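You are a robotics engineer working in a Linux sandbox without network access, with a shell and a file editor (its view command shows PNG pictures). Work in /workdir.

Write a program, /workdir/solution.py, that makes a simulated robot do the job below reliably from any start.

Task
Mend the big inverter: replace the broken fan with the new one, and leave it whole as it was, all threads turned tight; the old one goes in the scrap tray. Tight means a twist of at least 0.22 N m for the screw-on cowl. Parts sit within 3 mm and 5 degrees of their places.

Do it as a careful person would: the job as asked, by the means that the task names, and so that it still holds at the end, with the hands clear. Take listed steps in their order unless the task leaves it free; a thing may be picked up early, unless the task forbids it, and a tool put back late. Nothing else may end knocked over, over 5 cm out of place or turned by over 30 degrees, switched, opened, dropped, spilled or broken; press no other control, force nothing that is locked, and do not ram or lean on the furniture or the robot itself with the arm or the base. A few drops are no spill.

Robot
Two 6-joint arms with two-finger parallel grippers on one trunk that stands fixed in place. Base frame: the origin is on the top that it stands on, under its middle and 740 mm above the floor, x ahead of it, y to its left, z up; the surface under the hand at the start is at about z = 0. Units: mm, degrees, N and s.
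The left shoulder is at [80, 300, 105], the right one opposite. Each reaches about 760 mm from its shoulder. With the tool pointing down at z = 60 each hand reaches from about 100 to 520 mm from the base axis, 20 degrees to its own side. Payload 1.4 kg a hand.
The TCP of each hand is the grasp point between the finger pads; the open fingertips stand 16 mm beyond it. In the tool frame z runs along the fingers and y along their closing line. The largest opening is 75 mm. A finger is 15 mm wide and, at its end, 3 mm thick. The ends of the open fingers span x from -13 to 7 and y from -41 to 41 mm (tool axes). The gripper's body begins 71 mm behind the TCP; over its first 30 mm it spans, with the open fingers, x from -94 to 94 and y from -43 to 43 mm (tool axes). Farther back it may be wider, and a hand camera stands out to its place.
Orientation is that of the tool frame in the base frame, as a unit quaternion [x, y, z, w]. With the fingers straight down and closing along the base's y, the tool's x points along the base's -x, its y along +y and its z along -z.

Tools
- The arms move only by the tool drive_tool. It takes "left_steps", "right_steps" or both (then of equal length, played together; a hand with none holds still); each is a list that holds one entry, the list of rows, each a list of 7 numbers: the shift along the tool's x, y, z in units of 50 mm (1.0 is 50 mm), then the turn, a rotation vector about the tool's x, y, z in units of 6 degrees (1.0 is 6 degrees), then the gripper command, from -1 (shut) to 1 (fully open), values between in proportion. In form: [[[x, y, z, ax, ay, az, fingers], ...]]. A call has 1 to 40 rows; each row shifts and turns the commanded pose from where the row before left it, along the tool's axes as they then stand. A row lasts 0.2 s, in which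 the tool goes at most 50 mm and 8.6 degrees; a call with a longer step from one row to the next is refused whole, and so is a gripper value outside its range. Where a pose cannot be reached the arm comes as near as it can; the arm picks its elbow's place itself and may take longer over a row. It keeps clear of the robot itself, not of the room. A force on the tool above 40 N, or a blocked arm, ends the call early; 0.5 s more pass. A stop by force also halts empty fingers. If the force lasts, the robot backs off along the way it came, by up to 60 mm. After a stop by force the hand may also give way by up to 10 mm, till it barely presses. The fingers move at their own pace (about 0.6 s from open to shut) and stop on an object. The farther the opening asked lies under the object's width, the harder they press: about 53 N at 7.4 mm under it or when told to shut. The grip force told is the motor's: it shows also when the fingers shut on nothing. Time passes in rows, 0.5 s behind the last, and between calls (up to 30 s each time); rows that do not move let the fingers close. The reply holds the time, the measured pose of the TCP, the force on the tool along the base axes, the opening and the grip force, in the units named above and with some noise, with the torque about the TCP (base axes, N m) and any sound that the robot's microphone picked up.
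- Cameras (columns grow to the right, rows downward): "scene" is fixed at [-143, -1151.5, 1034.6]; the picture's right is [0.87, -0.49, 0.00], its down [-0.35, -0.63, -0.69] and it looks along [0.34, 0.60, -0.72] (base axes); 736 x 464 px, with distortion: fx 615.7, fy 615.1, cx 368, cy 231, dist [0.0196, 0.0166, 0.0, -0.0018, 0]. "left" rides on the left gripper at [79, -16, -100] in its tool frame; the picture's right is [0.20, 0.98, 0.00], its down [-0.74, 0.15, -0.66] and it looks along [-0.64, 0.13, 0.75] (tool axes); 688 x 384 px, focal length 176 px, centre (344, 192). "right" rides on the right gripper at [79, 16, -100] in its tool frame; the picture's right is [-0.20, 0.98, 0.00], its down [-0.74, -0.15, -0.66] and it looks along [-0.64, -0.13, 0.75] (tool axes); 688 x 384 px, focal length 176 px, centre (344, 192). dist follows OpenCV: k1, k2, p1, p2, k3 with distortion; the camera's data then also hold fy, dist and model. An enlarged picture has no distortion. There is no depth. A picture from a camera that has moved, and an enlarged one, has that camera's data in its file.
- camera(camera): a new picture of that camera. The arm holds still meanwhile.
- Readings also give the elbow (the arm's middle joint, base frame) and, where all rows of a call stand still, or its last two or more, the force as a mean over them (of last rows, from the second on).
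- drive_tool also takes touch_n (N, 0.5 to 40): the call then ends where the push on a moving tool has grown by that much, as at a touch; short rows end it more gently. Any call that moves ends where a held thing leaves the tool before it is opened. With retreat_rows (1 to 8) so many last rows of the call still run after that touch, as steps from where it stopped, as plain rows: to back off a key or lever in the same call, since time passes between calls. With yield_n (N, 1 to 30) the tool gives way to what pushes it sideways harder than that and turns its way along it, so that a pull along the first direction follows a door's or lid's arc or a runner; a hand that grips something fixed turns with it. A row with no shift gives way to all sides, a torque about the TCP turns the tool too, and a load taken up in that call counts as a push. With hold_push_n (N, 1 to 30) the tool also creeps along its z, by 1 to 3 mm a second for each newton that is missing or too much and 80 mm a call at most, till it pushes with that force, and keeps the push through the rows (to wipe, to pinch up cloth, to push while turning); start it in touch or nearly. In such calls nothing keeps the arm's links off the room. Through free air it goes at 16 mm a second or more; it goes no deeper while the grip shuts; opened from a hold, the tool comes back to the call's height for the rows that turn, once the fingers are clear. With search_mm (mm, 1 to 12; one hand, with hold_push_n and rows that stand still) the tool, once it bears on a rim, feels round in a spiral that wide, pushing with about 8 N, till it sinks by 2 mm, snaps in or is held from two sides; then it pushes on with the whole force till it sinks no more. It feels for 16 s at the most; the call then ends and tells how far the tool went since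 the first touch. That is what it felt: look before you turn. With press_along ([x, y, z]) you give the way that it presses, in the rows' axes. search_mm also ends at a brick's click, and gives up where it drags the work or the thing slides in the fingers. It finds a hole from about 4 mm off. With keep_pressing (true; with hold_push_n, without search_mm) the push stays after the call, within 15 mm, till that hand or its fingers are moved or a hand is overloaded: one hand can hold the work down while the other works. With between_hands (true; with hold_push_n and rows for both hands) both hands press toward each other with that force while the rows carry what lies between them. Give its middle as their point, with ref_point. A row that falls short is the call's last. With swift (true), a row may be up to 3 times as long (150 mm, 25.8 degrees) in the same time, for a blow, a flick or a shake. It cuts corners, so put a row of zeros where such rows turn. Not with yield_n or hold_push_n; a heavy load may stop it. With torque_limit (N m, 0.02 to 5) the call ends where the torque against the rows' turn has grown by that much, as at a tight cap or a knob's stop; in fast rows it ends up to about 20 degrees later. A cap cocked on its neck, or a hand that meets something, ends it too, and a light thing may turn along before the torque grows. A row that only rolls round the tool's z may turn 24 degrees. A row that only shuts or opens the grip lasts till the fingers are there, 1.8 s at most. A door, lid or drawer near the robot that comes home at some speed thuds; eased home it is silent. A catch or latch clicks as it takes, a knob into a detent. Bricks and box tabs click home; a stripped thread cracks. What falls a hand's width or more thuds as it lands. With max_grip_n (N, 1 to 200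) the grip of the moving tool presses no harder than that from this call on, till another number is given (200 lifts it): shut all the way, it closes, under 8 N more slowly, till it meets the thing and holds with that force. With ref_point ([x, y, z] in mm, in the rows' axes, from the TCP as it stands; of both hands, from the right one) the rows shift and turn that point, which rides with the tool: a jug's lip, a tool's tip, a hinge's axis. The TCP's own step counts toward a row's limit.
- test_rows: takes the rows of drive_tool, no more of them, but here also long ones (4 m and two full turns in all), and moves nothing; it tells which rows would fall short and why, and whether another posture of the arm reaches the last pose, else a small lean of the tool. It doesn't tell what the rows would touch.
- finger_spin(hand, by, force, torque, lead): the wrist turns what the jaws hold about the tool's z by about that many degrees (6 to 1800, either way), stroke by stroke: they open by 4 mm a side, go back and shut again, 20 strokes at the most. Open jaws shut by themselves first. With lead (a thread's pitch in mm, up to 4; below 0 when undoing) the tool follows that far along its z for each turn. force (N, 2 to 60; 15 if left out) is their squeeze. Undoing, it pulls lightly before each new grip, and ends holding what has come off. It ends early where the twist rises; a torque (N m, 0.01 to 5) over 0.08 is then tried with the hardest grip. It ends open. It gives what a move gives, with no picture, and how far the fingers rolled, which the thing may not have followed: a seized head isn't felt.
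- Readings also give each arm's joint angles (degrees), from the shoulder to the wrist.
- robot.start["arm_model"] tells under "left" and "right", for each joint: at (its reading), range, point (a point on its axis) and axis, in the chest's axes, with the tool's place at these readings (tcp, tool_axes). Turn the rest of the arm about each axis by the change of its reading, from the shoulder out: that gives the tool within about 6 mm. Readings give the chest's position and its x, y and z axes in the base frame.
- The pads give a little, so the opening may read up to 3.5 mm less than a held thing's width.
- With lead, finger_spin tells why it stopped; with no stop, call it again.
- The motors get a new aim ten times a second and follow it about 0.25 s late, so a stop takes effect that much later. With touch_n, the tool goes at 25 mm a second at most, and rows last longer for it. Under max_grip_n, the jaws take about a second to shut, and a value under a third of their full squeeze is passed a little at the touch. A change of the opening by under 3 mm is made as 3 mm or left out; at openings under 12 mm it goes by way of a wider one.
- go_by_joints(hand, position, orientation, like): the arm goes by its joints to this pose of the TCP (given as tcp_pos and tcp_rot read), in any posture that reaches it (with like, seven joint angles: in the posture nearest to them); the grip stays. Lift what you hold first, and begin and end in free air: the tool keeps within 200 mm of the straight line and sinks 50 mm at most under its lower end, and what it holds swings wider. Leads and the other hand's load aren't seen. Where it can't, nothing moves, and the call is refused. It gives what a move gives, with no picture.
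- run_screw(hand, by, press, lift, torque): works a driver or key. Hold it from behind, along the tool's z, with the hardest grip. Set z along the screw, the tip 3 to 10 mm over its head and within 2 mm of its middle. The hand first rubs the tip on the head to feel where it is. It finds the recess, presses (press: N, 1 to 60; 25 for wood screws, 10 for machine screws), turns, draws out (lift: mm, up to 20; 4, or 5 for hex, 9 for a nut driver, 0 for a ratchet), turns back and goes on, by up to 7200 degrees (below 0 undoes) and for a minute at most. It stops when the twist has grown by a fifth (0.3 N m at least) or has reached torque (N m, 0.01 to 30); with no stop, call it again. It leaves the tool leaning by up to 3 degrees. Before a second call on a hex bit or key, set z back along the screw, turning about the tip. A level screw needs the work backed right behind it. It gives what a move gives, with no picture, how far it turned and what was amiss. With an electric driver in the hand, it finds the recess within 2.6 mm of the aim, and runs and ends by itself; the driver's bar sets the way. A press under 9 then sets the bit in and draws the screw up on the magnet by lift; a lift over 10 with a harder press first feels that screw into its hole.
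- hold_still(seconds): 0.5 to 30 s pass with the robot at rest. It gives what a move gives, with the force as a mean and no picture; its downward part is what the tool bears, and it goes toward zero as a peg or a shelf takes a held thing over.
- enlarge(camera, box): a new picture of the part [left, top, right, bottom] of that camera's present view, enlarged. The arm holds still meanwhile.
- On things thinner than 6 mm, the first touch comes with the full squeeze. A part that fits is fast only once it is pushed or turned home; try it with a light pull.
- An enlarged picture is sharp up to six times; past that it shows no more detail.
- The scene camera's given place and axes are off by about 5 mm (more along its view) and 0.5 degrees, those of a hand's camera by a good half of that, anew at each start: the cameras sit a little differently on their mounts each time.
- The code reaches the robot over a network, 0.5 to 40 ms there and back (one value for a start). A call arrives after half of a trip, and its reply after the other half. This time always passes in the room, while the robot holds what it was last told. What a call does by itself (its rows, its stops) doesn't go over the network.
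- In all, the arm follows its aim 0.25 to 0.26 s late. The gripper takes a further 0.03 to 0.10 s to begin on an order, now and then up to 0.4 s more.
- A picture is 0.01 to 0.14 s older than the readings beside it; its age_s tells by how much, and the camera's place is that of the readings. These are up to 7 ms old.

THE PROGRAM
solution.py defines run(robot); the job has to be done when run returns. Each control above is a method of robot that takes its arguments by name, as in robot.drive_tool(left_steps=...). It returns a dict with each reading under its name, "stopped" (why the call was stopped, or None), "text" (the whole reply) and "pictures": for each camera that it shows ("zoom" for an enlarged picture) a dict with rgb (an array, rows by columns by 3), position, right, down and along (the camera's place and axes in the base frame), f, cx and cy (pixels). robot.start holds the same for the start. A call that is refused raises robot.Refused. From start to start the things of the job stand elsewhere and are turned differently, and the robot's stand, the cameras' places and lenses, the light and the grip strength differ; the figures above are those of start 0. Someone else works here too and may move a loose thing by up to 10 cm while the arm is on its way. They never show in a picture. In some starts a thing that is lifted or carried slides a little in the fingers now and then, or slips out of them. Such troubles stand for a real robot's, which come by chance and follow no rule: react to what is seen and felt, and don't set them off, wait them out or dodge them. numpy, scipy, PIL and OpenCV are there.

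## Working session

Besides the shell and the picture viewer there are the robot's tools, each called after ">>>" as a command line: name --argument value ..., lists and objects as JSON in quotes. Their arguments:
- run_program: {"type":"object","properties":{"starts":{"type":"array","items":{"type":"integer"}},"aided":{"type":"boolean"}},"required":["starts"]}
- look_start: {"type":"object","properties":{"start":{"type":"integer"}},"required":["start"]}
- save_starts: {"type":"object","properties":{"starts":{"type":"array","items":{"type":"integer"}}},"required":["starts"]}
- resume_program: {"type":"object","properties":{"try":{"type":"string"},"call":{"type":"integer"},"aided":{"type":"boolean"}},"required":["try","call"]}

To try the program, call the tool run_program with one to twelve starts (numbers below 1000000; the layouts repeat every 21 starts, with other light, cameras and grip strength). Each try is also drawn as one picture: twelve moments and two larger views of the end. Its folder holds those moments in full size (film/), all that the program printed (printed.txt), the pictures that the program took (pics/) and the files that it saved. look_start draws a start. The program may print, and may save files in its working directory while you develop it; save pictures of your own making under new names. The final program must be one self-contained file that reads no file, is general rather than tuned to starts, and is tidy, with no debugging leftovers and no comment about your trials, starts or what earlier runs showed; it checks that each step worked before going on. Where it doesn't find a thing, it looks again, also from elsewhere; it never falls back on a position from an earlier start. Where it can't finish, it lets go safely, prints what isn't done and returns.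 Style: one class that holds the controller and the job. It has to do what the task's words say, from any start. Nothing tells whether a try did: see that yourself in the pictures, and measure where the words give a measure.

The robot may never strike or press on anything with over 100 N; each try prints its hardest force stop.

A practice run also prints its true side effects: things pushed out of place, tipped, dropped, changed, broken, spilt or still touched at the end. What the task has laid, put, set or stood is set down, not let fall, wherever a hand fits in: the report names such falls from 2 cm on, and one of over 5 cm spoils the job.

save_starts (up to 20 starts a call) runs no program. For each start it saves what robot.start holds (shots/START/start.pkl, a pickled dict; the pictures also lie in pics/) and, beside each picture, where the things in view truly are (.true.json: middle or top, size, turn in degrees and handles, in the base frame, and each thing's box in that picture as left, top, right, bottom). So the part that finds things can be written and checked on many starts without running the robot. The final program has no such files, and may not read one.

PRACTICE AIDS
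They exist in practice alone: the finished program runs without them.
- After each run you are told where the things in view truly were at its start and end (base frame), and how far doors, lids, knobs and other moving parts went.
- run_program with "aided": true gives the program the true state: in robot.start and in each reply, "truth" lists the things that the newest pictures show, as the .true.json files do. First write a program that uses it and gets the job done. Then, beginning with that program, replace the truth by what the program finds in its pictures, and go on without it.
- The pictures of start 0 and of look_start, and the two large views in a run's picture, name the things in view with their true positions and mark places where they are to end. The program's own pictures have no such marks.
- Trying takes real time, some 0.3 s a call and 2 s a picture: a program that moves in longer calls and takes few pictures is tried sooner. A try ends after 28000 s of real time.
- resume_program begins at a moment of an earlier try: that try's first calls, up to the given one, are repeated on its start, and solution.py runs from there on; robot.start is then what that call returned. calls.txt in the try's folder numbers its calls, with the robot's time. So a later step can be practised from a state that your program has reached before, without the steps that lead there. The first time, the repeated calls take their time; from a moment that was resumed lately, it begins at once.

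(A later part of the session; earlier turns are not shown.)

```bash
cd /workdir; wc -l src/*.py; ls; cat dev/build.sh
```

```text
   48 src/drops.py
   26 src/inject.py
  486 src/part1.py
   49 src/part2.py
 1043 src/part3.py
   72 src/tail.py
 1724 total
dev
pics
runs
shots
solution.py
src
src_v1
src_v2
start0
#!/bin/sh
cd /workdir/src; cat part1.py part2.py part3.py > /tmp/core.py
if [ "$1" = final ]; then cp /tmp/core.py ../solution.py; else cat /tmp/core.py tail.py > ../solution.py; fi
python3 -c "import ast;ast.parse(open('/workdir/solution.py').read())"
```

```bash
cd /workdir; sed -n 1,420p src/part3.py
```

```text
def surroundings(model, pose, margin):
    """Points round the part of a thing that is measured."""
    return placed(pose, drum([model.span + margin], (max(model.top - 30, 0), model.top + 5)).corners)


def stacked(goals):
    """The poses of a list of (pose, cost), shaped to be combined with each of some grips."""
    return np.array([pose for pose, _ in goals]).reshape(-1, 1, 4, 4)


def pinch(pads, tilt, width, cost):
    """A grip, in a thing's frame. The pads close along the y of their frame, tilted about it, and leave along its z."""
    return Record(pose=pads @ turn(-tilt * Y) @ FLIP @ shift(0, 0, -10), away=pads[:3, 2], width=width, cost=cost)


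def handle_grip(model, yaw, tilt):
    width = model.widths[int(yaw % 180 == 90)]
    return pinch(upright(0, 0, model.hold, yaw), tilt, width, 0.4 * abs(tilt - 12) + 6 * (width > model.widths[0]))


def usual_grips(model):
    return [handle_grip(model, yaw, tilt) for yaw, tilt in grid(model.grips, (-15, 0, 10, 20, 30))]


def all_grips(model):
    """Also those for a thing that has tumbled: aslant, by its two faces, by a cup's wall and across a fan's frame."""
    form, grips = model.form, usual_grips(model)
    grips += [handle_grip(model, yaw, tilt) for yaw, tilt in grid(model.grips, (-45, -30, 45))]
    for side, yaw, tilt in grid(form.sides, (90, 270), (-25, 0, 25)):
        rim = turn(side * Z) @ shift(form.half - 2, 0, 0)
        grips.append(pinch(rim @ shift(-2, 0, model.top / 2) @ turn(90 * Y) @ turn(yaw * Z), tilt, model.top, 25))
        if form.hollow:
            grips.append(pinch(rim @ shift(0, 0, 4) @ FLIP @ turn(yaw * Z), tilt, 4, 25 + 0.4 * abs(tilt)))
    if not form.hollow:
        grips += [pinch(upright(0, 0, model.top / 2, side) @ turn(tilt * Y) @ shift(0, 0, 5), 0, 2 * form.half, 20)
                  for side, tilt in grid(form.sides, range(0, 360, 15))]
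    return grips


PLAY = np.array([0.16, 0, 0, 0, 0.12, 0.1])
PITCH = 3.0
FREE_TURN = 620
STROKE_TILT = 20
TWIST = 0.7
HAND = np.vstack([grid((-94, -60, -30, 0, 30, 60, 94), (-43, 0, 43), (-71,)), grid((-94, 104), (-43, 0, 43), (-105,)),
                  grid((-100, 10), (-50, 50), (-170, -230))])
LOOSE_HEIGHT = 64
ZONE = ((60, 530), (-800, 800))
ON_BENCH, AT_NECK, IN_HAND = (5, 5, 5, 0.7, 0.7, 5), (4, 4, 0.7, 0.25, 0.25, 3), (3, 0.6, 3, 0.5, 3, 1)
LOOSE = (20, 20, 20, 6, 6, 10)
HOVER = 32


class Mender:
    """Finds the parts, moves the arms and does the job. A step that goes wrong raises RuntimeError and is tried again."""

    def __init__(self, robot):
        self.robot = robot
        self.poses = {}
        self.fallen = set()
        self.avoided = []
        self.main = None
        self.turned = 0.0
        self.filter_yaw = None
        self.snapped = False
        self.arms = [self.new_arm(name, side) for name, side in (("left", 1), ("right", -1))]
        self.take_readings(robot.start)

    # Readings and the arms' own errors

    def new_arm(self, name, side):
        start = self.robot.start
        build = arm_lengths(start["arm_model"][name], np.array(start["chest position"]))
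        reading = frame(start[f"{name}_tcp_pos"], Rotation.from_quat(start[f"{name}_tcp_rot"]).as_matrix())
        arm = Record(name=name, side=side, build=build, first=reading, command=reading, fingers=1.0,
                     joints=backward(build, reading)[0], lag=np.zeros(6), errors=np.zeros(15), calibrated=False,
                     mount=np.linalg.inv(reading) @ camera_pose(start["pictures"][name]), load=None, held=None,
                     grip=None, barred=[], blocked=False)
        home = self.post(arm, 0)
        arm.room = solid(np.vstack([placed(home, np.vstack([HAND, grid([0], (-45, 45), [17])])),
                                    drum([60], (0, 380), middle=build.base).corners]))
        return arm

    def take_readings(self, reply):
        for arm in self.arms:
            if f"{arm.name}_tcp_pos" in reply:
                axes = Rotation.from_quat(reply[f"{arm.name}_tcp_rot"]).as_matrix()
                arm.reading = frame(reply[f"{arm.name}_tcp_pos"], axes)
                joints = backward(arm.build, arm.reading)[0]
                arm.lag, arm.joints = np.clip(arm.lag + joints - arm.joints, -PLAY, PLAY), joints
                arm.opening, arm.torque = reply[f"{arm.name}_opening"], reply[f"{arm.name}_ft_torque"][2]

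    def call(self, control, **arguments):
        try:
            reply = getattr(self.robot, control)(**arguments)
        except self.robot.Refused as refusal:
            raise RuntimeError(f"{control} was refused: {refusal}") from refusal
        self.take_readings(reply)
        self.snapped |= "snap" in reply.get("text", "")
        return reply

    @staticmethod
    def true_tool(arm, joints, errors):
        """Errors are six joint offsets, a shift of the base, and a shift and a turn of the camera."""
        return shift(*errors[6:9]) @ forward(arm.build, joints + errors[:6])

    def tool(self, arm):
        return self.true_tool(arm, arm.joints - arm.lag, arm.errors)[0]

    @staticmethod
    def joints_for(arm, tools):
        return backward(arm.build, shift(*-arm.errors[6:9]) @ tools) - arm.errors[:6] + arm.lag

    @staticmethod
    def leeway(arm, joints):
        return np.minimum(joints - arm.build.limits[:, 0], arm.build.limits[:, 1] - joints).min(-1)

    @staticmethod
    def bearing(arm, pose):
        x, y, _ = pose[:3, 3] - arm.build.base
        return np.degrees(np.arctan2(y, x))

    @staticmethod
    def distance(arm, pose):
        return length((pose[:3, 3] - arm.build.base)[:2])

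    # Room to move

    def furniture(self, arm):
        """What stands fixed in a hand's way: the shelf, the mast, both arms, and a wall beyond the idle arm."""
        fixed = [solid([(x, y, z) for y in (-1000, 1000) for x, z in ((535, 0), (535, 75), (700, 380), (700, 0))]),
                 drum([50], (0, 90)), drum([32], (0, 700)), drum([52], (0, 150), middle=arm.build.base)]
        fixed += [other.room for other in self.arms if other is not arm]
        if self.main is not None:
            fixed.append(block((-200, 700), -self.main.side * np.array([420, 600]), (0, 700)))
        return [(np.eye(4), body) for body in fixed]

    def things(self, but=None):
        return [(pose, part) for name, pose in self.poses.items() if name != but for part in MODELS[name].solids]

    @staticmethod
    def clearance(points, obstacles):
        """The least distance from the obstacles of each set of points."""
        least = np.full(points.shape[:-2], np.inf)
        for pose, body in obstacles:
            heights = (points - pose[:3, 3]) @ (pose[:3, :3] @ body.planes[:, :3].T) + body.planes[:, 3]
            least = np.minimum(least, heights.max(-1).min(-1))
        return least

    def post(self, arm, bearing, distance=0):
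        """A high pose near the arm's base, from which its camera overlooks the bench."""
        return upright(*arm.build.base[:2], 0, bearing) @ shift(max(distance, 170), 0, 205) @ turn(-12 * Y) @ FLIP

    def within_reach(self, arm, tool):
        """The joints for a pose in free air, with the fingers tilted outward as far as the wrist needs."""
        axis = turn(self.bearing(arm, tool) * Z)[:3, 1]
        joints = self.joints_for(arm, np.array([nudged(tool, np.r_[0, 0, 0, -tilt * axis]) for tilt in range(60)]))
        fits = self.leeway(arm, joints) > 2.5
        if not fits.any():
            raise RuntimeError(f"a pose is beyond the {arm.name} arm")
        return joints[fits.argmax()]

    def line(self, arm, tool, step):
        """The joints on a straight way from a pose."""
        return np.array([self.within_reach(arm, shift(*part) @ tool)
                         for part in np.linspace(ZERO, step, int(length(step) / 15) + 2)])

    # Moving

    @staticmethod
    def rows_for(arm, joints, pace, turn_pace):
        """The robot's rows from the commanded pose through rows of joint angles, and the pose where they end."""
        rows, pose = [], arm.command
        for goal in forward(arm.build, joints):
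            step = gap(pose, goal)
            count = int(max(length(step[:3]) / pace, length(step[3:]) / turn_pace)) + 1
            for _ in range(count):
                axes = pose[:3, :3].T
                rows.append([*(axes @ step[:3] / count / 50).tolist(), *(axes @ step[3:] / count / 6).tolist(), arm.fingers])
                pose = nudged(pose, step / count)
        return rows, pose

    def drive(self, arm, joints, pace=25.0, rests=0, **options):
        """Go through rows of joint angles, at most pace mm in a row of the robot's."""
        rows, arm.command = self.rows_for(arm, joints, pace, 7)
        rows += [[0.0] * 6 + [arm.fingers]] * rests
        for first in range(0, len(rows), 40):
            reply = self.call("drive_tool", **{f"{arm.name}_steps": [rows[first:first + 40]]}, **options)
            if reply["stopped"]:
                break
        miss = gap(arm.reading, arm.command)
        if reply["stopped"] or "hold_push_n" in options or length(miss[:3]) > 20 or length(miss[3:]) > 8:
            arm.command = arm.reading
        if arm.load and arm.opening < arm.grip.width / 2:
            self.find_fallen(arm)
        arm.blocked = bool(reply["stopped"]) and not {"touch_n", "torque_limit"} & set(options)
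        if arm.blocked:
            self.avoided.append(self.tool(arm)[:3, 3])
            raise RuntimeError(f"the {arm.name} hand met something: {reply['stopped']}")
        return reply

    def stay(self, arm, rests=0, **options):
        return self.drive(arm, backward(arm.build, arm.command), rests=rests, **options)

    def glide(self, arm, tool, pace=25.0, **options):
        joints = self.joints_for(arm, tool)
        if self.leeway(arm, joints)[0] < 0.8:
            raise RuntimeError(f"a pose is beyond the {arm.name} arm")
        return self.drive(arm, joints, pace, **options)

    def settle(self, arm, tool, tolerance=0.6, tries=5):
        """Work off what the soft joints leave between the tool and a pose in free air."""
        for _ in range(tries):
            miss = gap(self.tool(arm), tool)
            if length(miss[:3] * (1, 1, 0.6)) < tolerance and length(miss[3:]) < 1.2 * tolerance:
                return
            arm.command = arm.reading
            self.glide(arm, tool, 8)

    def route(self, arm, goal):
        """The joints for going up, across at the lowest height that is clear, and down to the goal."""
        start = self.tool(arm)
        points = [HAND, finger_points(75 if arm.load is None else arm.opening)]
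        if arm.load:
            points += [placed(arm.held, part.corners) for part in MODELS[arm.load].solids]
        points, fixed, things = np.vstack(points), self.furniture(arm), self.things(arm.load)
        margin = 8 if arm.calibrated else 22
        fixed_margin = min(4, self.clearance(placed(start, points), fixed) - 4)
        floor = LOOSE_HEIGHT + margin if length(gap(start, goal)[:2]) > 60 else margin
        for height in np.arange(max(start[2, 3], goal[2, 3]), 290, 8):
            up, down = (self.line(arm, pose, (height - pose[2, 3]) * Z) for pose in (start, goal))
            across = np.linspace(up[-1], down[-1], int(abs(down[-1] - up[-1]).max() / 3) + 2)
            swept = placed(self.true_tool(arm, across, arm.errors), points)
            if (self.clearance(swept, fixed).min() > fixed_margin and self.clearance(swept, things).min() > margin
                    and swept[..., 2].min() > floor):
                return up, across[::-2][::-1], down[::-1]
        raise RuntimeError(f"no clear way for the {arm.name} hand")

    def follow(self, arm, up, across, down):
        top, end = self.true_tool(arm, down[[0, -1]], arm.errors)
        if abs(up[-1] - up[0]).max() > 0.4:
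            self.drive(arm, up[1:])
        self.drive(arm, across, 30)
        if top[2, 3] > end[2, 3] + 2:
            self.settle(arm, top, 5, 2)
            self.drive(arm, down[1:], 15)
        self.settle(arm, end, 2.5, 3)
        if length(gap(self.tool(arm), end)[:3]) > 12:
            raise RuntimeError(f"the {arm.name} hand fell short")

    def travel(self, arm, goal):
        self.follow(arm, *self.route(arm, goal))

    def reaches(self, arm, goal):
        """Travel to a pose if there is a way; tells whether there was."""
        try:
            legs = self.route(arm, goal)
        except RuntimeError:
            return False
        self.follow(arm, *legs)
        return True

    def approach(self, arm, tool, offset):
        """Travel to an offset from a pose, or bar that pose from later plans if the arm can't get on to it."""
        try:
            legs = self.route(arm, shift(*offset) @ tool)
            joints = np.vstack([*legs, self.line(arm, tool, offset)[::-1]])
            beside = self.joints_for(arm, np.array([shift(*step) @ tool for step in grid((-9, 9), (-9, 9), [0])]))
            rows = self.rows_for(arm, np.vstack([joints[::-(len(joints) // 30 + 1)][::-1], beside]), np.inf, np.inf)[0]
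            if "fall short" in self.call("test_rows", **{f"{arm.name}_steps": [rows]})["text"]:
                raise RuntimeError(f"the {arm.name} arm would fall short")
        except RuntimeError:
            arm.barred.append(tool)
            return False
        self.follow(arm, *legs)
        return True

    def lower(self, arm, tool, beyond=0.0, touch=6, step=3.0, up=Z):
        """Go down to a pose, or so far beyond it, in short steps that keep to the line.

        It ends where something is in the way, and gives the height that is left.
        """
        left, halts = gap(tool, self.tool(arm))[:3] @ up, 0
        for count, height in enumerate(np.linspace(left, -beyond, int(abs(left + beyond) / step) + 2)[1:]):
            arm.command = nudged(arm.command, 0.7 * gap(arm.command, arm.reading))
            reply = self.glide(arm, shift(*height * up) @ tool, step * 0.7, touch_n=touch + 4 * halts if count else 18)
            before, left = left, gap(tool, self.tool(arm))[:3] @ up
            halts = halts + 1 if reply["stopped"] and before - left < 1.2 else 0
            if halts == 2:
                break
        return left

    def rise(self, arm, height, pace=10.0, up=Z):
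        self.drive(arm, self.line(arm, self.tool(arm), height * up)[1:], pace)

    def press(self, arm, force, rests=5):
        down = self.tool(arm)[:3, :3].T @ -Z
        return self.stay(arm, rests, hold_push_n=force, press_along=down.tolist())

    def set_fingers(self, arm, opening):
        arm.fingers = float(np.clip(opening / 37.5 - 1, -1, 1))
        self.stay(arm)

    def park(self, arm):
        home = self.post(arm, 0)
        if length(gap(self.tool(arm), home)[:3]) > 30:
            self.travel(arm, home)

    def use(self, arm):
        for other in self.arms:
            if other is not arm:
                self.park(other)

    # Seeing

    def snapshot(self, arm, points=None):
        """A picture of a hand's camera (the scene's for no arm), enlarged about the points if some are given."""
        name = arm.name if arm else "scene"
        if points is None:
            picture = self.call("camera", camera=name)["pictures"][name]
        else:
            whole = self.robot.start["pictures"][name]
            eye = self.tool(arm) @ nudged(arm.mount, arm.errors[9:]) if arm else camera_pose(whole)
            size = np.array(whole["rgb"].shape[1::-1])
            pixels = np.clip(project(view_of(whole, eye), points), 0, size)
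            half = size / 2 * np.clip((np.ptp(pixels, axis=0) / size).max(), 1 / 6, 0.99)
            centre = np.clip((pixels.min(0) + pixels.max(0)) / 2, half, size - half)
            box = np.r_[centre - half, centre + half].astype(int).tolist()
            picture = self.call("enlarge", camera=name, box=box)["pictures"]["zoom"]
        if arm is None:
            return view_of(picture, camera_pose(picture))
        reading = frame(arm.reading[:3, 3], camera_pose(picture)[:3, :3] @ arm.mount[:3, :3].T)
        joints = backward(arm.build, reading)[0] - arm.lag
        view = view_of(picture, self.true_tool(arm, joints, arm.errors)[0] @ nudged(arm.mount, arm.errors[9:]))
        view.joints = joints
        return view

    def covers(self, arm, name):
        """The bodies that may hide a thing from a camera."""
        poses = {other: pose for other, pose in self.poses.items() if other != name}
        fingers = []
        if arm:
            fingers = [(self.tool(arm), finger, 1.5) for finger in finger_solids(arm.opening)]
            if arm.load not in (None, name):
                poses[arm.load] = self.tool(arm) @ arm.held
        return fingers + [(pose, part, 1.0 if arm and other == arm.load else -0.5)
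                          for other, pose in poses.items() for part in MODELS[other].solids]

    def examine(self, arm, view, name, guess, spread, half=12, heights=(0,), swing=None, enough=0.6):
        """Recognise a thing that stands about as guessed; of its like turns, give that nearest to the guess."""
        model, covers = MODELS[name], self.covers(arm, name)
        step = 190 / model.radius
        turns = np.arange(0, model.likeness, step) if swing is None else around(swing, step)
        offsets = grid(around(half, 2), around(half, 2), heights)
        pose = recognise(view, model, [guess @ turn(angle * Z) for angle in turns], offsets, spread, covers, enough)
        if pose is None:
            return None
        pose = along_bar(view, pose, model, covers)
        return pose @ turn(model.period * round(wrapped(heading(guess) - heading(pose)) / model.period) * Z)

    def look(self, arm, name, half=12):
        """Measure a thing where it is thought to be; tells whether it is there."""
        model, known = MODELS[name], self.poses[name]
        guess = upright(*known[:3, 3], heading(known))
        if name in self.fallen:
            view = self.snapshot(arm, middle_of(model, known) + grid(*[(-1, 1)] * 3) * (model.span + half))
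            pose = recognise_tumbled(view, model, known, self.covers(arm, name))
        elif name == "inverter":
            view = self.snapshot(arm, surroundings(model, guess, half))
            pose = self.examine(arm, view, name, shift(0, 0, -guess[2, 3]) @ guess, AT_NECK, 8, swing=6)
        else:
            view = self.snapshot(arm, surroundings(model, guess, half))
            pose = self.examine(arm, view, name, guess, ON_BENCH, half + 2, (-5, 0, 5))
        if pose is not None:
            self.poses[name] = pose
        return pose is not None

    def likely_places(self, arm, name, heights, last):
        """Where a camera's whole view shows something like a thing, the likeliest places first."""
        model, view, places = MODELS[name], self.snapshot(arm), []
        for height in heights:
            for place, contrast in zip(*blobs(view, model, height, *ZONE)):
                middle = (place + model.top * Z)[None]
                if name in self.fallen:
                    possible = height == 0 or self.on_inverter(place, 35)
                else:
                    possible = name in ("cowl", "old fan") or self.clearance(middle, self.things(name)) > 15
                if possible and not hidden(view.pose[:3, 3], middle, self.covers(arm, name))[0]:
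                    nearness = 0 if last is None else np.exp(-length(place[:2] - last[:2, 3]) / 150)
                    places.append((contrast * (1 + 2 * nearness), place))
        return [place for _, place in sorted(places, key=lambda entry: -entry[0])[:3]]

    def on_inverter(self, point, margin):
        lid = (self.poses["inverter"], block((-178, 88), (-78, 78), (-999, 999)))
        return self.clearance(point[None], [lid]) < margin

    def check_place(self, arm, name, place, last):
        """Tell from an enlarged picture whether a thing stands upright at a place."""
        model = MODELS[name]
        view = self.snapshot(arm, surroundings(model, frame(place), 30))
        guess = upright(*place, 0 if last is None else heading(last))
        spread = ON_BENCH if arm is None or arm.calibrated else LOOSE
        pose = self.examine(arm, view, name, guess, spread, 26, (0,) if spread is ON_BENCH else (-14, 0, 14), enough=0.66)
        if pose is not None:
            eye, middle = view.pose[:3, 3], pose[:3, 3] + model.top * Z
            if spread is ON_BENCH:
                middle = eye + (middle - eye) * (place[2] + model.top - eye[2]) / (middle[2] - eye[2])
            self.poses[name] = upright(*middle[:2], place[2], heading(pose))
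        return pose is not None

    def study(self, name, place):
        """Tell from above whether a fallen thing lies at a place, and how; two views have to agree."""
        model, sights = MODELS[name], []
        arm = min(self.arms, key=lambda arm: (not arm.calibrated, self.distance(arm, frame(place))))
        self.use(arm)
        self.poses[name] = frame(place)
        for count, swing in enumerate((0, 50, -50, 25, -25)):
            spot = upright(*middle_of(model, self.poses[name])[:2], place[2] + 2 * model.radius + 45,
```

```bash
cd /workdir; sed -n 420,760p src/part3.py
```

```text
            spot = upright(*middle_of(model, self.poses[name])[:2], place[2] + 2 * model.radius + 45,
                           self.bearing(arm, self.poses[name]) + swing)
            if count - len(sights) > 1 + len(sights):
                break
            if self.reaches(arm, spot @ turn(-12 * Y) @ FLIP) and self.look(arm, name, 25):
                pose = self.poses[name]
                if any(length(pose[:3, 3] - other[:3, 3]) < 9 and pose[:3, 2] @ other[:3, 2] > 0.99 for other in sights):
                    return self.clearance(middle_of(model, pose)[None], self.things(name)) > 5
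                sights.append(pose)
        return False

    def lookouts(self, last):
        """The cameras to search with, one after the other; the arms are taken to new places in between."""
        arms = sorted(self.arms, key=lambda arm: (arm is not self.main, arm.side))
        if last is not None:
            yield min(arms, key=lambda arm: length(gap(self.tool(arm), last)[:3]))
        yield None
        for arm in arms:
            bearings = -arm.side * np.array((0, 40, 75, -40, -75) if arm is self.main else (0, 40, 75))
            aim = -arm.side * 30 if last is None else self.bearing(arm, last)
            for bearing in sorted(bearings, key=lambda bearing: abs(bearing - aim)):
                self.use(arm)
                if self.reaches(arm, self.post(arm, bearing)):
                    yield arm
                    yield None

    def search(self, name, heights=(0,)):
        """Find a thing anew: with the cameras as they stand, then from other places."""
        last, was_fitted = self.poses.get(name), self.at_neck(name) is not None
        if name in self.fallen:
            return self.search_fallen(name, last)
        if not any(self.check_place(arm, name, place, last) for arm in self.lookouts(last)
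                   for place in self.likely_places(arm, name, heights, last)):
            raise RuntimeError(f"the {name} was not found")
        if was_fitted and self.at_neck(name) is None and self.poses[name][2, 3] > 40:
            self.find_inverter(self.poses["inverter"], 110, 30)

    def search_fallen(self, name, last):
        neck, below, studied = self.poses["inverter"][:3, 3], middle_of(MODELS[name], last) * (1, 1, 0), []
        firsts = [neck + 80 * Z] if length(below - neck) < 45 else [below + 88 * Z * self.on_inverter(below, 0)]
        for arm in self.lookouts(last):
            for place in firsts + self.likely_places(arm, name, (0, 88), last):
                if all(length(place - other) > 30 for other in studied):
                    studied.append(place)
                    if self.study(name, place):
                        return self.note_if_upright(name)
        self.poses[name] = last
        raise RuntimeError(f"the {name} was not found")

    def note_if_upright(self, name):
        """A thing that has landed level on the bench, or a cowl back on its neck, counts as fallen no longer."""
        pose = np.linalg.inv(self.poses["inverter"]) @ self.poses[name]
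        on_neck = name == "cowl" and length(pose[:2, 3]) < 6 and pose[2, 3] < 96
        if lean(pose) < 4 and (pose[2, 3] < 10 or on_neck):
            self.fallen.discard(name)

    def find_inverter(self, guess, half, swing):
        """Recognise the inverter from above a guessed place; what sits in it goes along if it has been moved."""
        arm, fitted = self.main, {name: self.at_neck(name) for name in self.poses}
        self.use(arm)
        for side in (0, 20, -20):
            self.travel(arm, self.post(arm, self.bearing(arm, guess) + side, self.distance(arm, guess) - 90))
            pose = self.examine(arm, self.snapshot(arm), "inverter", guess, AT_NECK, half, swing=swing, enough=0.75)
            if pose is not None:
                self.poses["inverter"] = pose
                self.poses.update({name: pose @ inside for name, inside in fitted.items() if inside is not None})
                return
        raise RuntimeError("the inverter was not found")

    def check_inverter(self, arm):
        """Measure the inverter from close by; failing that, make sure from above that it has not been moved."""
        if not self.look(arm, "inverter"):
            known, tool = self.poses["inverter"], self.tool(arm)
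            self.find_inverter(known, 110, 30)
            if length(gap(known, self.poses["inverter"])) > 6:
                raise RuntimeError("the inverter was not where it had been")
            self.travel(arm, tool)

    def see_fingertips(self, arm):
        """Where the fingertips appear in the tool frame, by the camera's stated mount; None against a dark ground."""
        view = self.snapshot(arm, placed(self.tool(arm), grid((-30, 18), (-54, 54), (-10, 25))))
        view.pose = arm.mount
        tips, offsets = finger_shape(arm.opening, np.sign(arm.mount[1, 3])), grid(*[around(11, 1)] * 3)
        scores = match(view, slope_fields(view, 3), np.eye(4), tips, offsets)
        pose, share, _ = fit(view, shift(*offsets[scores.argmax()]), tips, (5, 5, 5, 0.3, 0.3, 0.3), reach=1)
        return placed(pose, 10 * Z[None])[0] if share > 0.65 else None

    def calibrate(self, arm, name):
        """Learn the arm's errors by viewing a thing that stands level at a known height from several sides."""
        model, sights, tips = MODELS[name], [], None
        self.use(arm)
        self.set_fingers(arm, 75)
        for x, y, z, swing, tilt in ((-25, 0, 68, 0, 20), (0, 0, 42, 50, 20), (0, 0, 42, -50, 20), (-40, 45, 50, -15, 20),
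                                     (15, -30, 40, 10, 20), (0, 0, 45, 30, 28), (-20, 0, 55, -30, 15), (0, 20, 45, 60, 15)):
            known = self.poses[name]
            spot = upright(*known[:3, 3], self.bearing(arm, known)) @ upright(x, y, model.height + z, swing)
            if not self.reaches(arm, spot @ turn(-tilt * Y) @ FLIP):
                continue
            if tips is None:
                tips = self.see_fingertips(arm)
            half = (40, 20, 14)[min(len(sights), 2)]
            view = self.snapshot(arm, surroundings(model, known, half))
            pose = self.examine(arm, view, name, known, LOOSE, half, around(half / 3, 7))
            if pose is not None:
                sights.append((view.joints, np.linalg.inv(view.pose) @ pose @ shift(0, 0, model.top)))
                misses = self.solve_errors(arm, name, sights, tips)
            if len(sights) >= 5 and tips is not None or not sights and swing:
                break
        if len(sights) < 3 or np.median(length(misses[:, :3])) > 2.5:
            arm.errors = np.zeros(15)
            self.search(name, (known[2, 3],))
            raise RuntimeError(f"the {name} was not seen well enough to calibrate the {arm.name} arm")
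        arm.calibrated = True

    def solve_errors(self, arm, name, sights, tips):
        model, known = MODELS[name], self.poses[name]
        joints, seen = (np.array(part) for part in zip(*sights))
        first = backward(arm.build, arm.first)
        noise = np.repeat((0.5, 0.25) if name == "cowl" else (0.8, 0.8), 3)

        def misses(values):
            mark = upright(*values[15:17], known[2, 3] + model.top, values[17])
            poses = self.true_tool(arm, joints, values) @ nudged(arm.mount, values[9:15]) @ seen
            steps = np.array([gap(mark, pose @ turn(model.likeness * round(
                wrapped(values[17] - heading(pose)) / model.likeness) * Z)) for pose in poses])
            return steps

        def residuals(values):
            scaled = (misses(values) / noise).ravel()
            drift = self.true_tool(arm, first, values)[0, :3, 3] - arm.first[:3, 3]
            parts = [scaled / (1 + scaled ** 2 / 6) ** 0.25, drift / 6, values[:6] / (0.7, 0.7, 0.7, 4, 4, 4),
                     values[9:12] / 5, values[12:15] / 0.3]
            if tips is not None:
                moved = nudged(arm.mount, values[9:15]) @ np.linalg.inv(arm.mount)
                parts.append((placed(moved, tips[None])[0] - 10 * Z) / 0.5)
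            return np.concatenate(parts)

        latest = self.true_tool(arm, joints[-1], arm.errors)[0] @ nudged(arm.mount, arm.errors[9:]) @ seen[-1]
        values = least_squares(residuals, np.r_[arm.errors, latest[:2, 3], heading(latest)]).x
        arm.errors = values[:15]
        self.poses[name] = upright(*values[15:17], known[2, 3], values[17])
        return misses(values)

    def find_fallen(self, arm):
        name, arm.load = arm.load, None
        self.poses[name] = frame(middle_of(MODELS[name], self.tool(arm) @ arm.held) * (1, 1, 0))
        self.fallen.add(name)
        self.set_fingers(arm, 75)
        self.rise(arm, max(190 - self.tool(arm)[2, 3], 15))
        self.search(name)
        raise RuntimeError(f"the {name} slipped out of the hand")

    def check_load(self, arm):
        """Measure how the thing sits in the hand."""
        model = MODELS[arm.load]
        view = self.snapshot(arm, surroundings(model, self.tool(arm) @ arm.held, 8))
        view.pose = nudged(arm.mount, arm.errors[9:])
        guesses = [shift(0, 0, 10) @ turn(angle * Y) @ shift(0, 0, -10) @ arm.held for angle in around(20, 4)]
        fingers = [(np.eye(4), finger, 1.5) for finger in finger_solids(arm.opening)]
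        pose = recognise(view, model, guesses, grid(around(12, 1.5), [0], around(12, 1.5)), IN_HAND, fingers, 0.68)
        if pose is not None:
            arm.held = pose

    # Choosing grips and places

    def strain(self, arm, name, tools, margin):
        """A cost for each tool pose: infinite where it is barred, too low, or it or its lift is near a joint's end."""
        costs = np.full(tools.shape[:-2], np.inf)
        usable = (tools[..., 2, :3] @ HAND.T).min(-1) + tools[..., 2, 3] > 6
        for barred in arm.barred:
            usable &= abs((tools - barred) / (0.14, 0.14, 0.14, 30)).max((-1, -2)) > 1
        if usable.any():
            rise = 10 if name in self.fallen else MODELS[name].rise
            joints, lifted = (self.joints_for(arm, shift(0, 0, z) @ tools[usable]) for z in (0, rise))
            leeway = np.minimum(self.leeway(arm, joints), self.leeway(arm, lifted))
            effort = 0.1 * abs(joints[:, 5]) + 0.3 * abs(joints[:, 4] - 90) + 2 * np.maximum(10 - leeway, 0)
            costs[usable] = np.where(leeway > margin, effort, np.inf)
        return costs

    def crowding(self, pose, grip, obstacles):
        """A cost for how near the hand comes to anything on its way to a grip on a thing at a pose."""
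        rooms = []
        for points in (HAND, finger_points(min(grip.width + 17, 75))):
            points = placed(pose, np.vstack([placed(grip.pose, points) + step * grip.away for step in (0, HOVER)]))
            rooms.append(min(self.clearance(points, obstacles), points[:, 2].min()))
        return 3 * max(6 - rooms[1], 0) if rooms[0] > 5 and rooms[1] > 0 else np.inf

    def choose(self, arm, name, goals, margin, source, grips, accept=None):
        """The best of the grips on a thing at source (None: in the hand) and the index of a goal for it, or None."""
        obstacles = self.furniture(arm) + self.things(name)
        tools, costs = np.array([grip.pose for grip in grips]), np.array([grip.cost for grip in grips], float)
        if source is not None:
            costs += self.strain(arm, name, source @ tools, margin)
            for index in np.flatnonzero(np.isfinite(costs)):
                costs[index] += self.crowding(source, grips[index], obstacles)
        usable, refused = np.flatnonzero(np.isfinite(costs)), set()
        poses = stacked(goals)
        costs = costs[usable] + self.strain(arm, name, poses @ tools[usable], margin) + np.c_[[cost for _, cost in goals]]
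        for flat in np.argsort(costs, axis=None)[:3000]:
            goal, index = np.unravel_index(flat, costs.shape)
            if np.isinf(costs[goal, index]):
                break
            if goal not in refused and self.crowding(poses[goal, 0], grips[usable[index]], obstacles) < np.inf:
                if accept is None or accept(poses[goal, 0]):
                    return grips[usable[index]], goal
                refused.add(goal)
        return None

    def free_spots(self, name, step=25):
        """Places on the bench, each with its cost, where a thing has room around it."""
        neck, radius = self.poses["inverter"][:3, 3], 1.25 * MODELS[name].radius
        spots = grid(np.arange(130, 481, step), neck[1] + around(450, step), [2])
        others = [pose[:3, 3] for other, pose in self.poses.items() if other not in (name, "inverter")]
        spare = self.clearance(spots[:, None], self.furniture(self.main) + self.things(name)) - radius
        spare = np.minimum(spare, np.min([length(spots[:, :2] - p[:2]) for p in others + self.avoided], axis=0) - 75 - radius / 2)
        away = length(spots[:, :2] - neck[:2])
        costs = 0.08 * away + 0.5 * np.maximum(45 - spare, 0)
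        usable = (spare > 8) & (self.main.side * (spots[:, 1] - neck[1]) < 280)
        return [(upright(*spot[:2], 0, yaw), cost) for spot, cost in zip(spots[usable], costs[usable])
                for yaw in range(0, 360, 30)]

    def halfway_spots(self, name):
        """Places for a tumbled thing, on its side or else as it lies; best with its top toward the arm."""
        model, spots, places = MODELS[name], self.free_spots(name, 50), []
        corners = np.vstack([part.corners for part in model.solids])
        attitudes = [(turn(90 * Y) @ turn(side * Z), 200) for side in model.form.sides] + [(self.poses[name], 400)]
        for attitude, penalty in attitudes:
            attitude = frame(-middle_of(model, attitude)) @ attitude
            attitude[2, 3] -= placed(attitude, corners)[:, 2].min()
            places += [(spot @ attitude, cost + penalty) for spot, cost in spots]
        outward, tops = (stacked(places)[:, 0, :2, 3] - self.main.build.base[:2]), stacked(places)[:, 0, :2, 2]
        awkward = 0.3 * abs(length(outward) - 330) + 25 * (tops * outward).sum(1) / length(outward)
        return [(pose, cost + extra) for (pose, cost), extra in zip(places, awkward)]

    def plan(self, name, goals):
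        """The arm and grip that take a thing to one of the goals, or else to a spot on the bench on the way."""
        source, usual, fallen = self.poses[name], usual_grips(MODELS[name]), name in self.fallen
        grips = all_grips(MODELS[name]) if fallen else usual
        arms = sorted((arm for arm in self.arms if arm.calibrated or not fallen), key=lambda arm: self.distance(arm, source))
        finishers = [self.main] + [arm for arm in arms if arm is not self.main and name == "old fan"]
        spots = [(pose, cost + 0.04 * length(gap(source, pose)[:3])) for pose, cost in self.free_spots(name, 25 + 25 * fallen)]
        ways = [(finishers, goals, usual, None),
                (arms, spots, grips, lambda spot: any(self.choose(arm, name, goals, 9, spot, usual) for arm in finishers))]
        if fallen:
            halfway = self.halfway_spots(name)
            ways += [(arms, halfway, grips, lambda spot: self.choose(self.main, name, spots, 9, spot, grips)),
                     (arms, spots + halfway, grips, None)]
        for margin in (7, 3):
            for hands, places, choices, accept in ways:
                for arm in hands:
                    choice = self.choose(arm, name, places, margin, source, choices, accept)
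                    if choice:
                        return arm, choice[0], None if places is goals else places[choice[1]][0]
        raise RuntimeError(f"no grip on the {name} is within reach")

    # Taking and placing

    def clasp(self, arm, name, grip):
        """Shut the fingers on a thing and check its width."""
        self.set_fingers(arm, 0)
        if abs(arm.opening - grip.width) > 3:
            self.set_fingers(arm, grip.width + 24)
            raise RuntimeError(f"the fingers missed the {name}")
        meant, found = np.linalg.inv(grip.pose), np.linalg.inv(self.tool(arm)) @ self.poses[name]
        arm.grip, arm.held = grip, nudged(meant, gap(meant, found) * (1, 0, 1, 0, 1, 0))

    def let_go(self, arm, height):
        """Open the fingers and draw them off the load."""
        name, arm.load = arm.load, None
        self.poses[name] = self.tool(arm) @ arm.held
        (self.fallen.add if lean(self.poses[name]) > 30 else self.fallen.discard)(name)
        self.set_fingers(arm, arm.opening + 16)
        self.rise(arm, height, up=self.poses[name][:3, :3] @ arm.grip.away)

    def fetch(self, name, goals):
        """Pick a thing up with a grip that suits its goals; gives the spot on the way, if one is needed."""
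        for _ in range(25):
            known = self.poses[name]
            arm, grip, stop = self.plan(name, goals())
            self.use(arm)
            if not arm.calibrated:
                self.calibrate(arm, name)
                continue
            self.set_fingers(arm, grip.width + 17)
            if not self.approach(arm, known @ grip.pose, HOVER * known[:3, :3] @ grip.away):
                continue
            if not self.look(arm, name, 22):
                self.search(name, (0, 88) if name != "old fan" else (0, 55, 88))
            elif length(gap(known, self.poses[name])[:3]) < 15 and length(gap(known, self.poses[name])[3:]) < 10:
                break
        else:
            raise RuntimeError(f"the {name} was not where it had been seen")
        target, up = self.poses[name] @ grip.pose, self.poses[name][:3, :3] @ grip.away
        self.settle(arm, shift(*28 * up) @ target, 2.5, 2)
        if self.lower(arm, target, touch=9, step=6, up=up) > 5:
            self.rise(arm, 25, up=up)
            arm.barred.append(target)
            raise RuntimeError(f"the fingers were stopped short of the {name}")
        self.settle(arm, target, 1.5, 3)
        self.clasp(arm, name, grip)
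        arm.load = name
        self.rise(arm, 12, 3)
        self.rise(arm, MODELS[name].rise - 8)
        self.check_load(arm)
        return stop

    def carry(self, arm, goals, height):
        """Take the load to a height above the best of the goals; gives that goal's index, or None if none suits."""
        grip = Record(**{**vars(arm.grip), "pose": np.linalg.inv(arm.held)})
        for _ in range(25):
            choice = self.choose(arm, arm.load, goals, 2, None, [grip])
            if choice is None:
                break
            if self.approach(arm, goals[choice[1]][0] @ grip.pose, height * Z):
                self.check_load(arm)
                return choice[1]
        return None

    def deliver(self, arm, goals, height):
        index = self.carry(arm, goals, height)
        if index is None:
            self.set_down(arm)
            raise RuntimeError("the grip did not suit the goal")
        return index

    def put(self, arm, place):
        """Lower the load till it stands, let go, and see that it is there."""
        name = arm.load
        target = place @ np.linalg.inv(arm.held)
        self.settle(arm, shift(0, 0, self.tool(arm)[2, 3] - target[2, 3]) @ target, 3, 3)
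        if self.lower(arm, target, 14, step=6) > 10:
            self.avoided.append(place[:3, 3])
            self.rise(arm, 25)
            raise RuntimeError(f"something is in the way of the {name}")
        self.let_go(arm, 35)
        self.poses[name] = place
        if not self.look(arm, name):
            self.search(name)

    def set_down(self, arm, stop=None):
        """Set the load down on the bench: at the planned stop, else upright anywhere, else on its side."""
```

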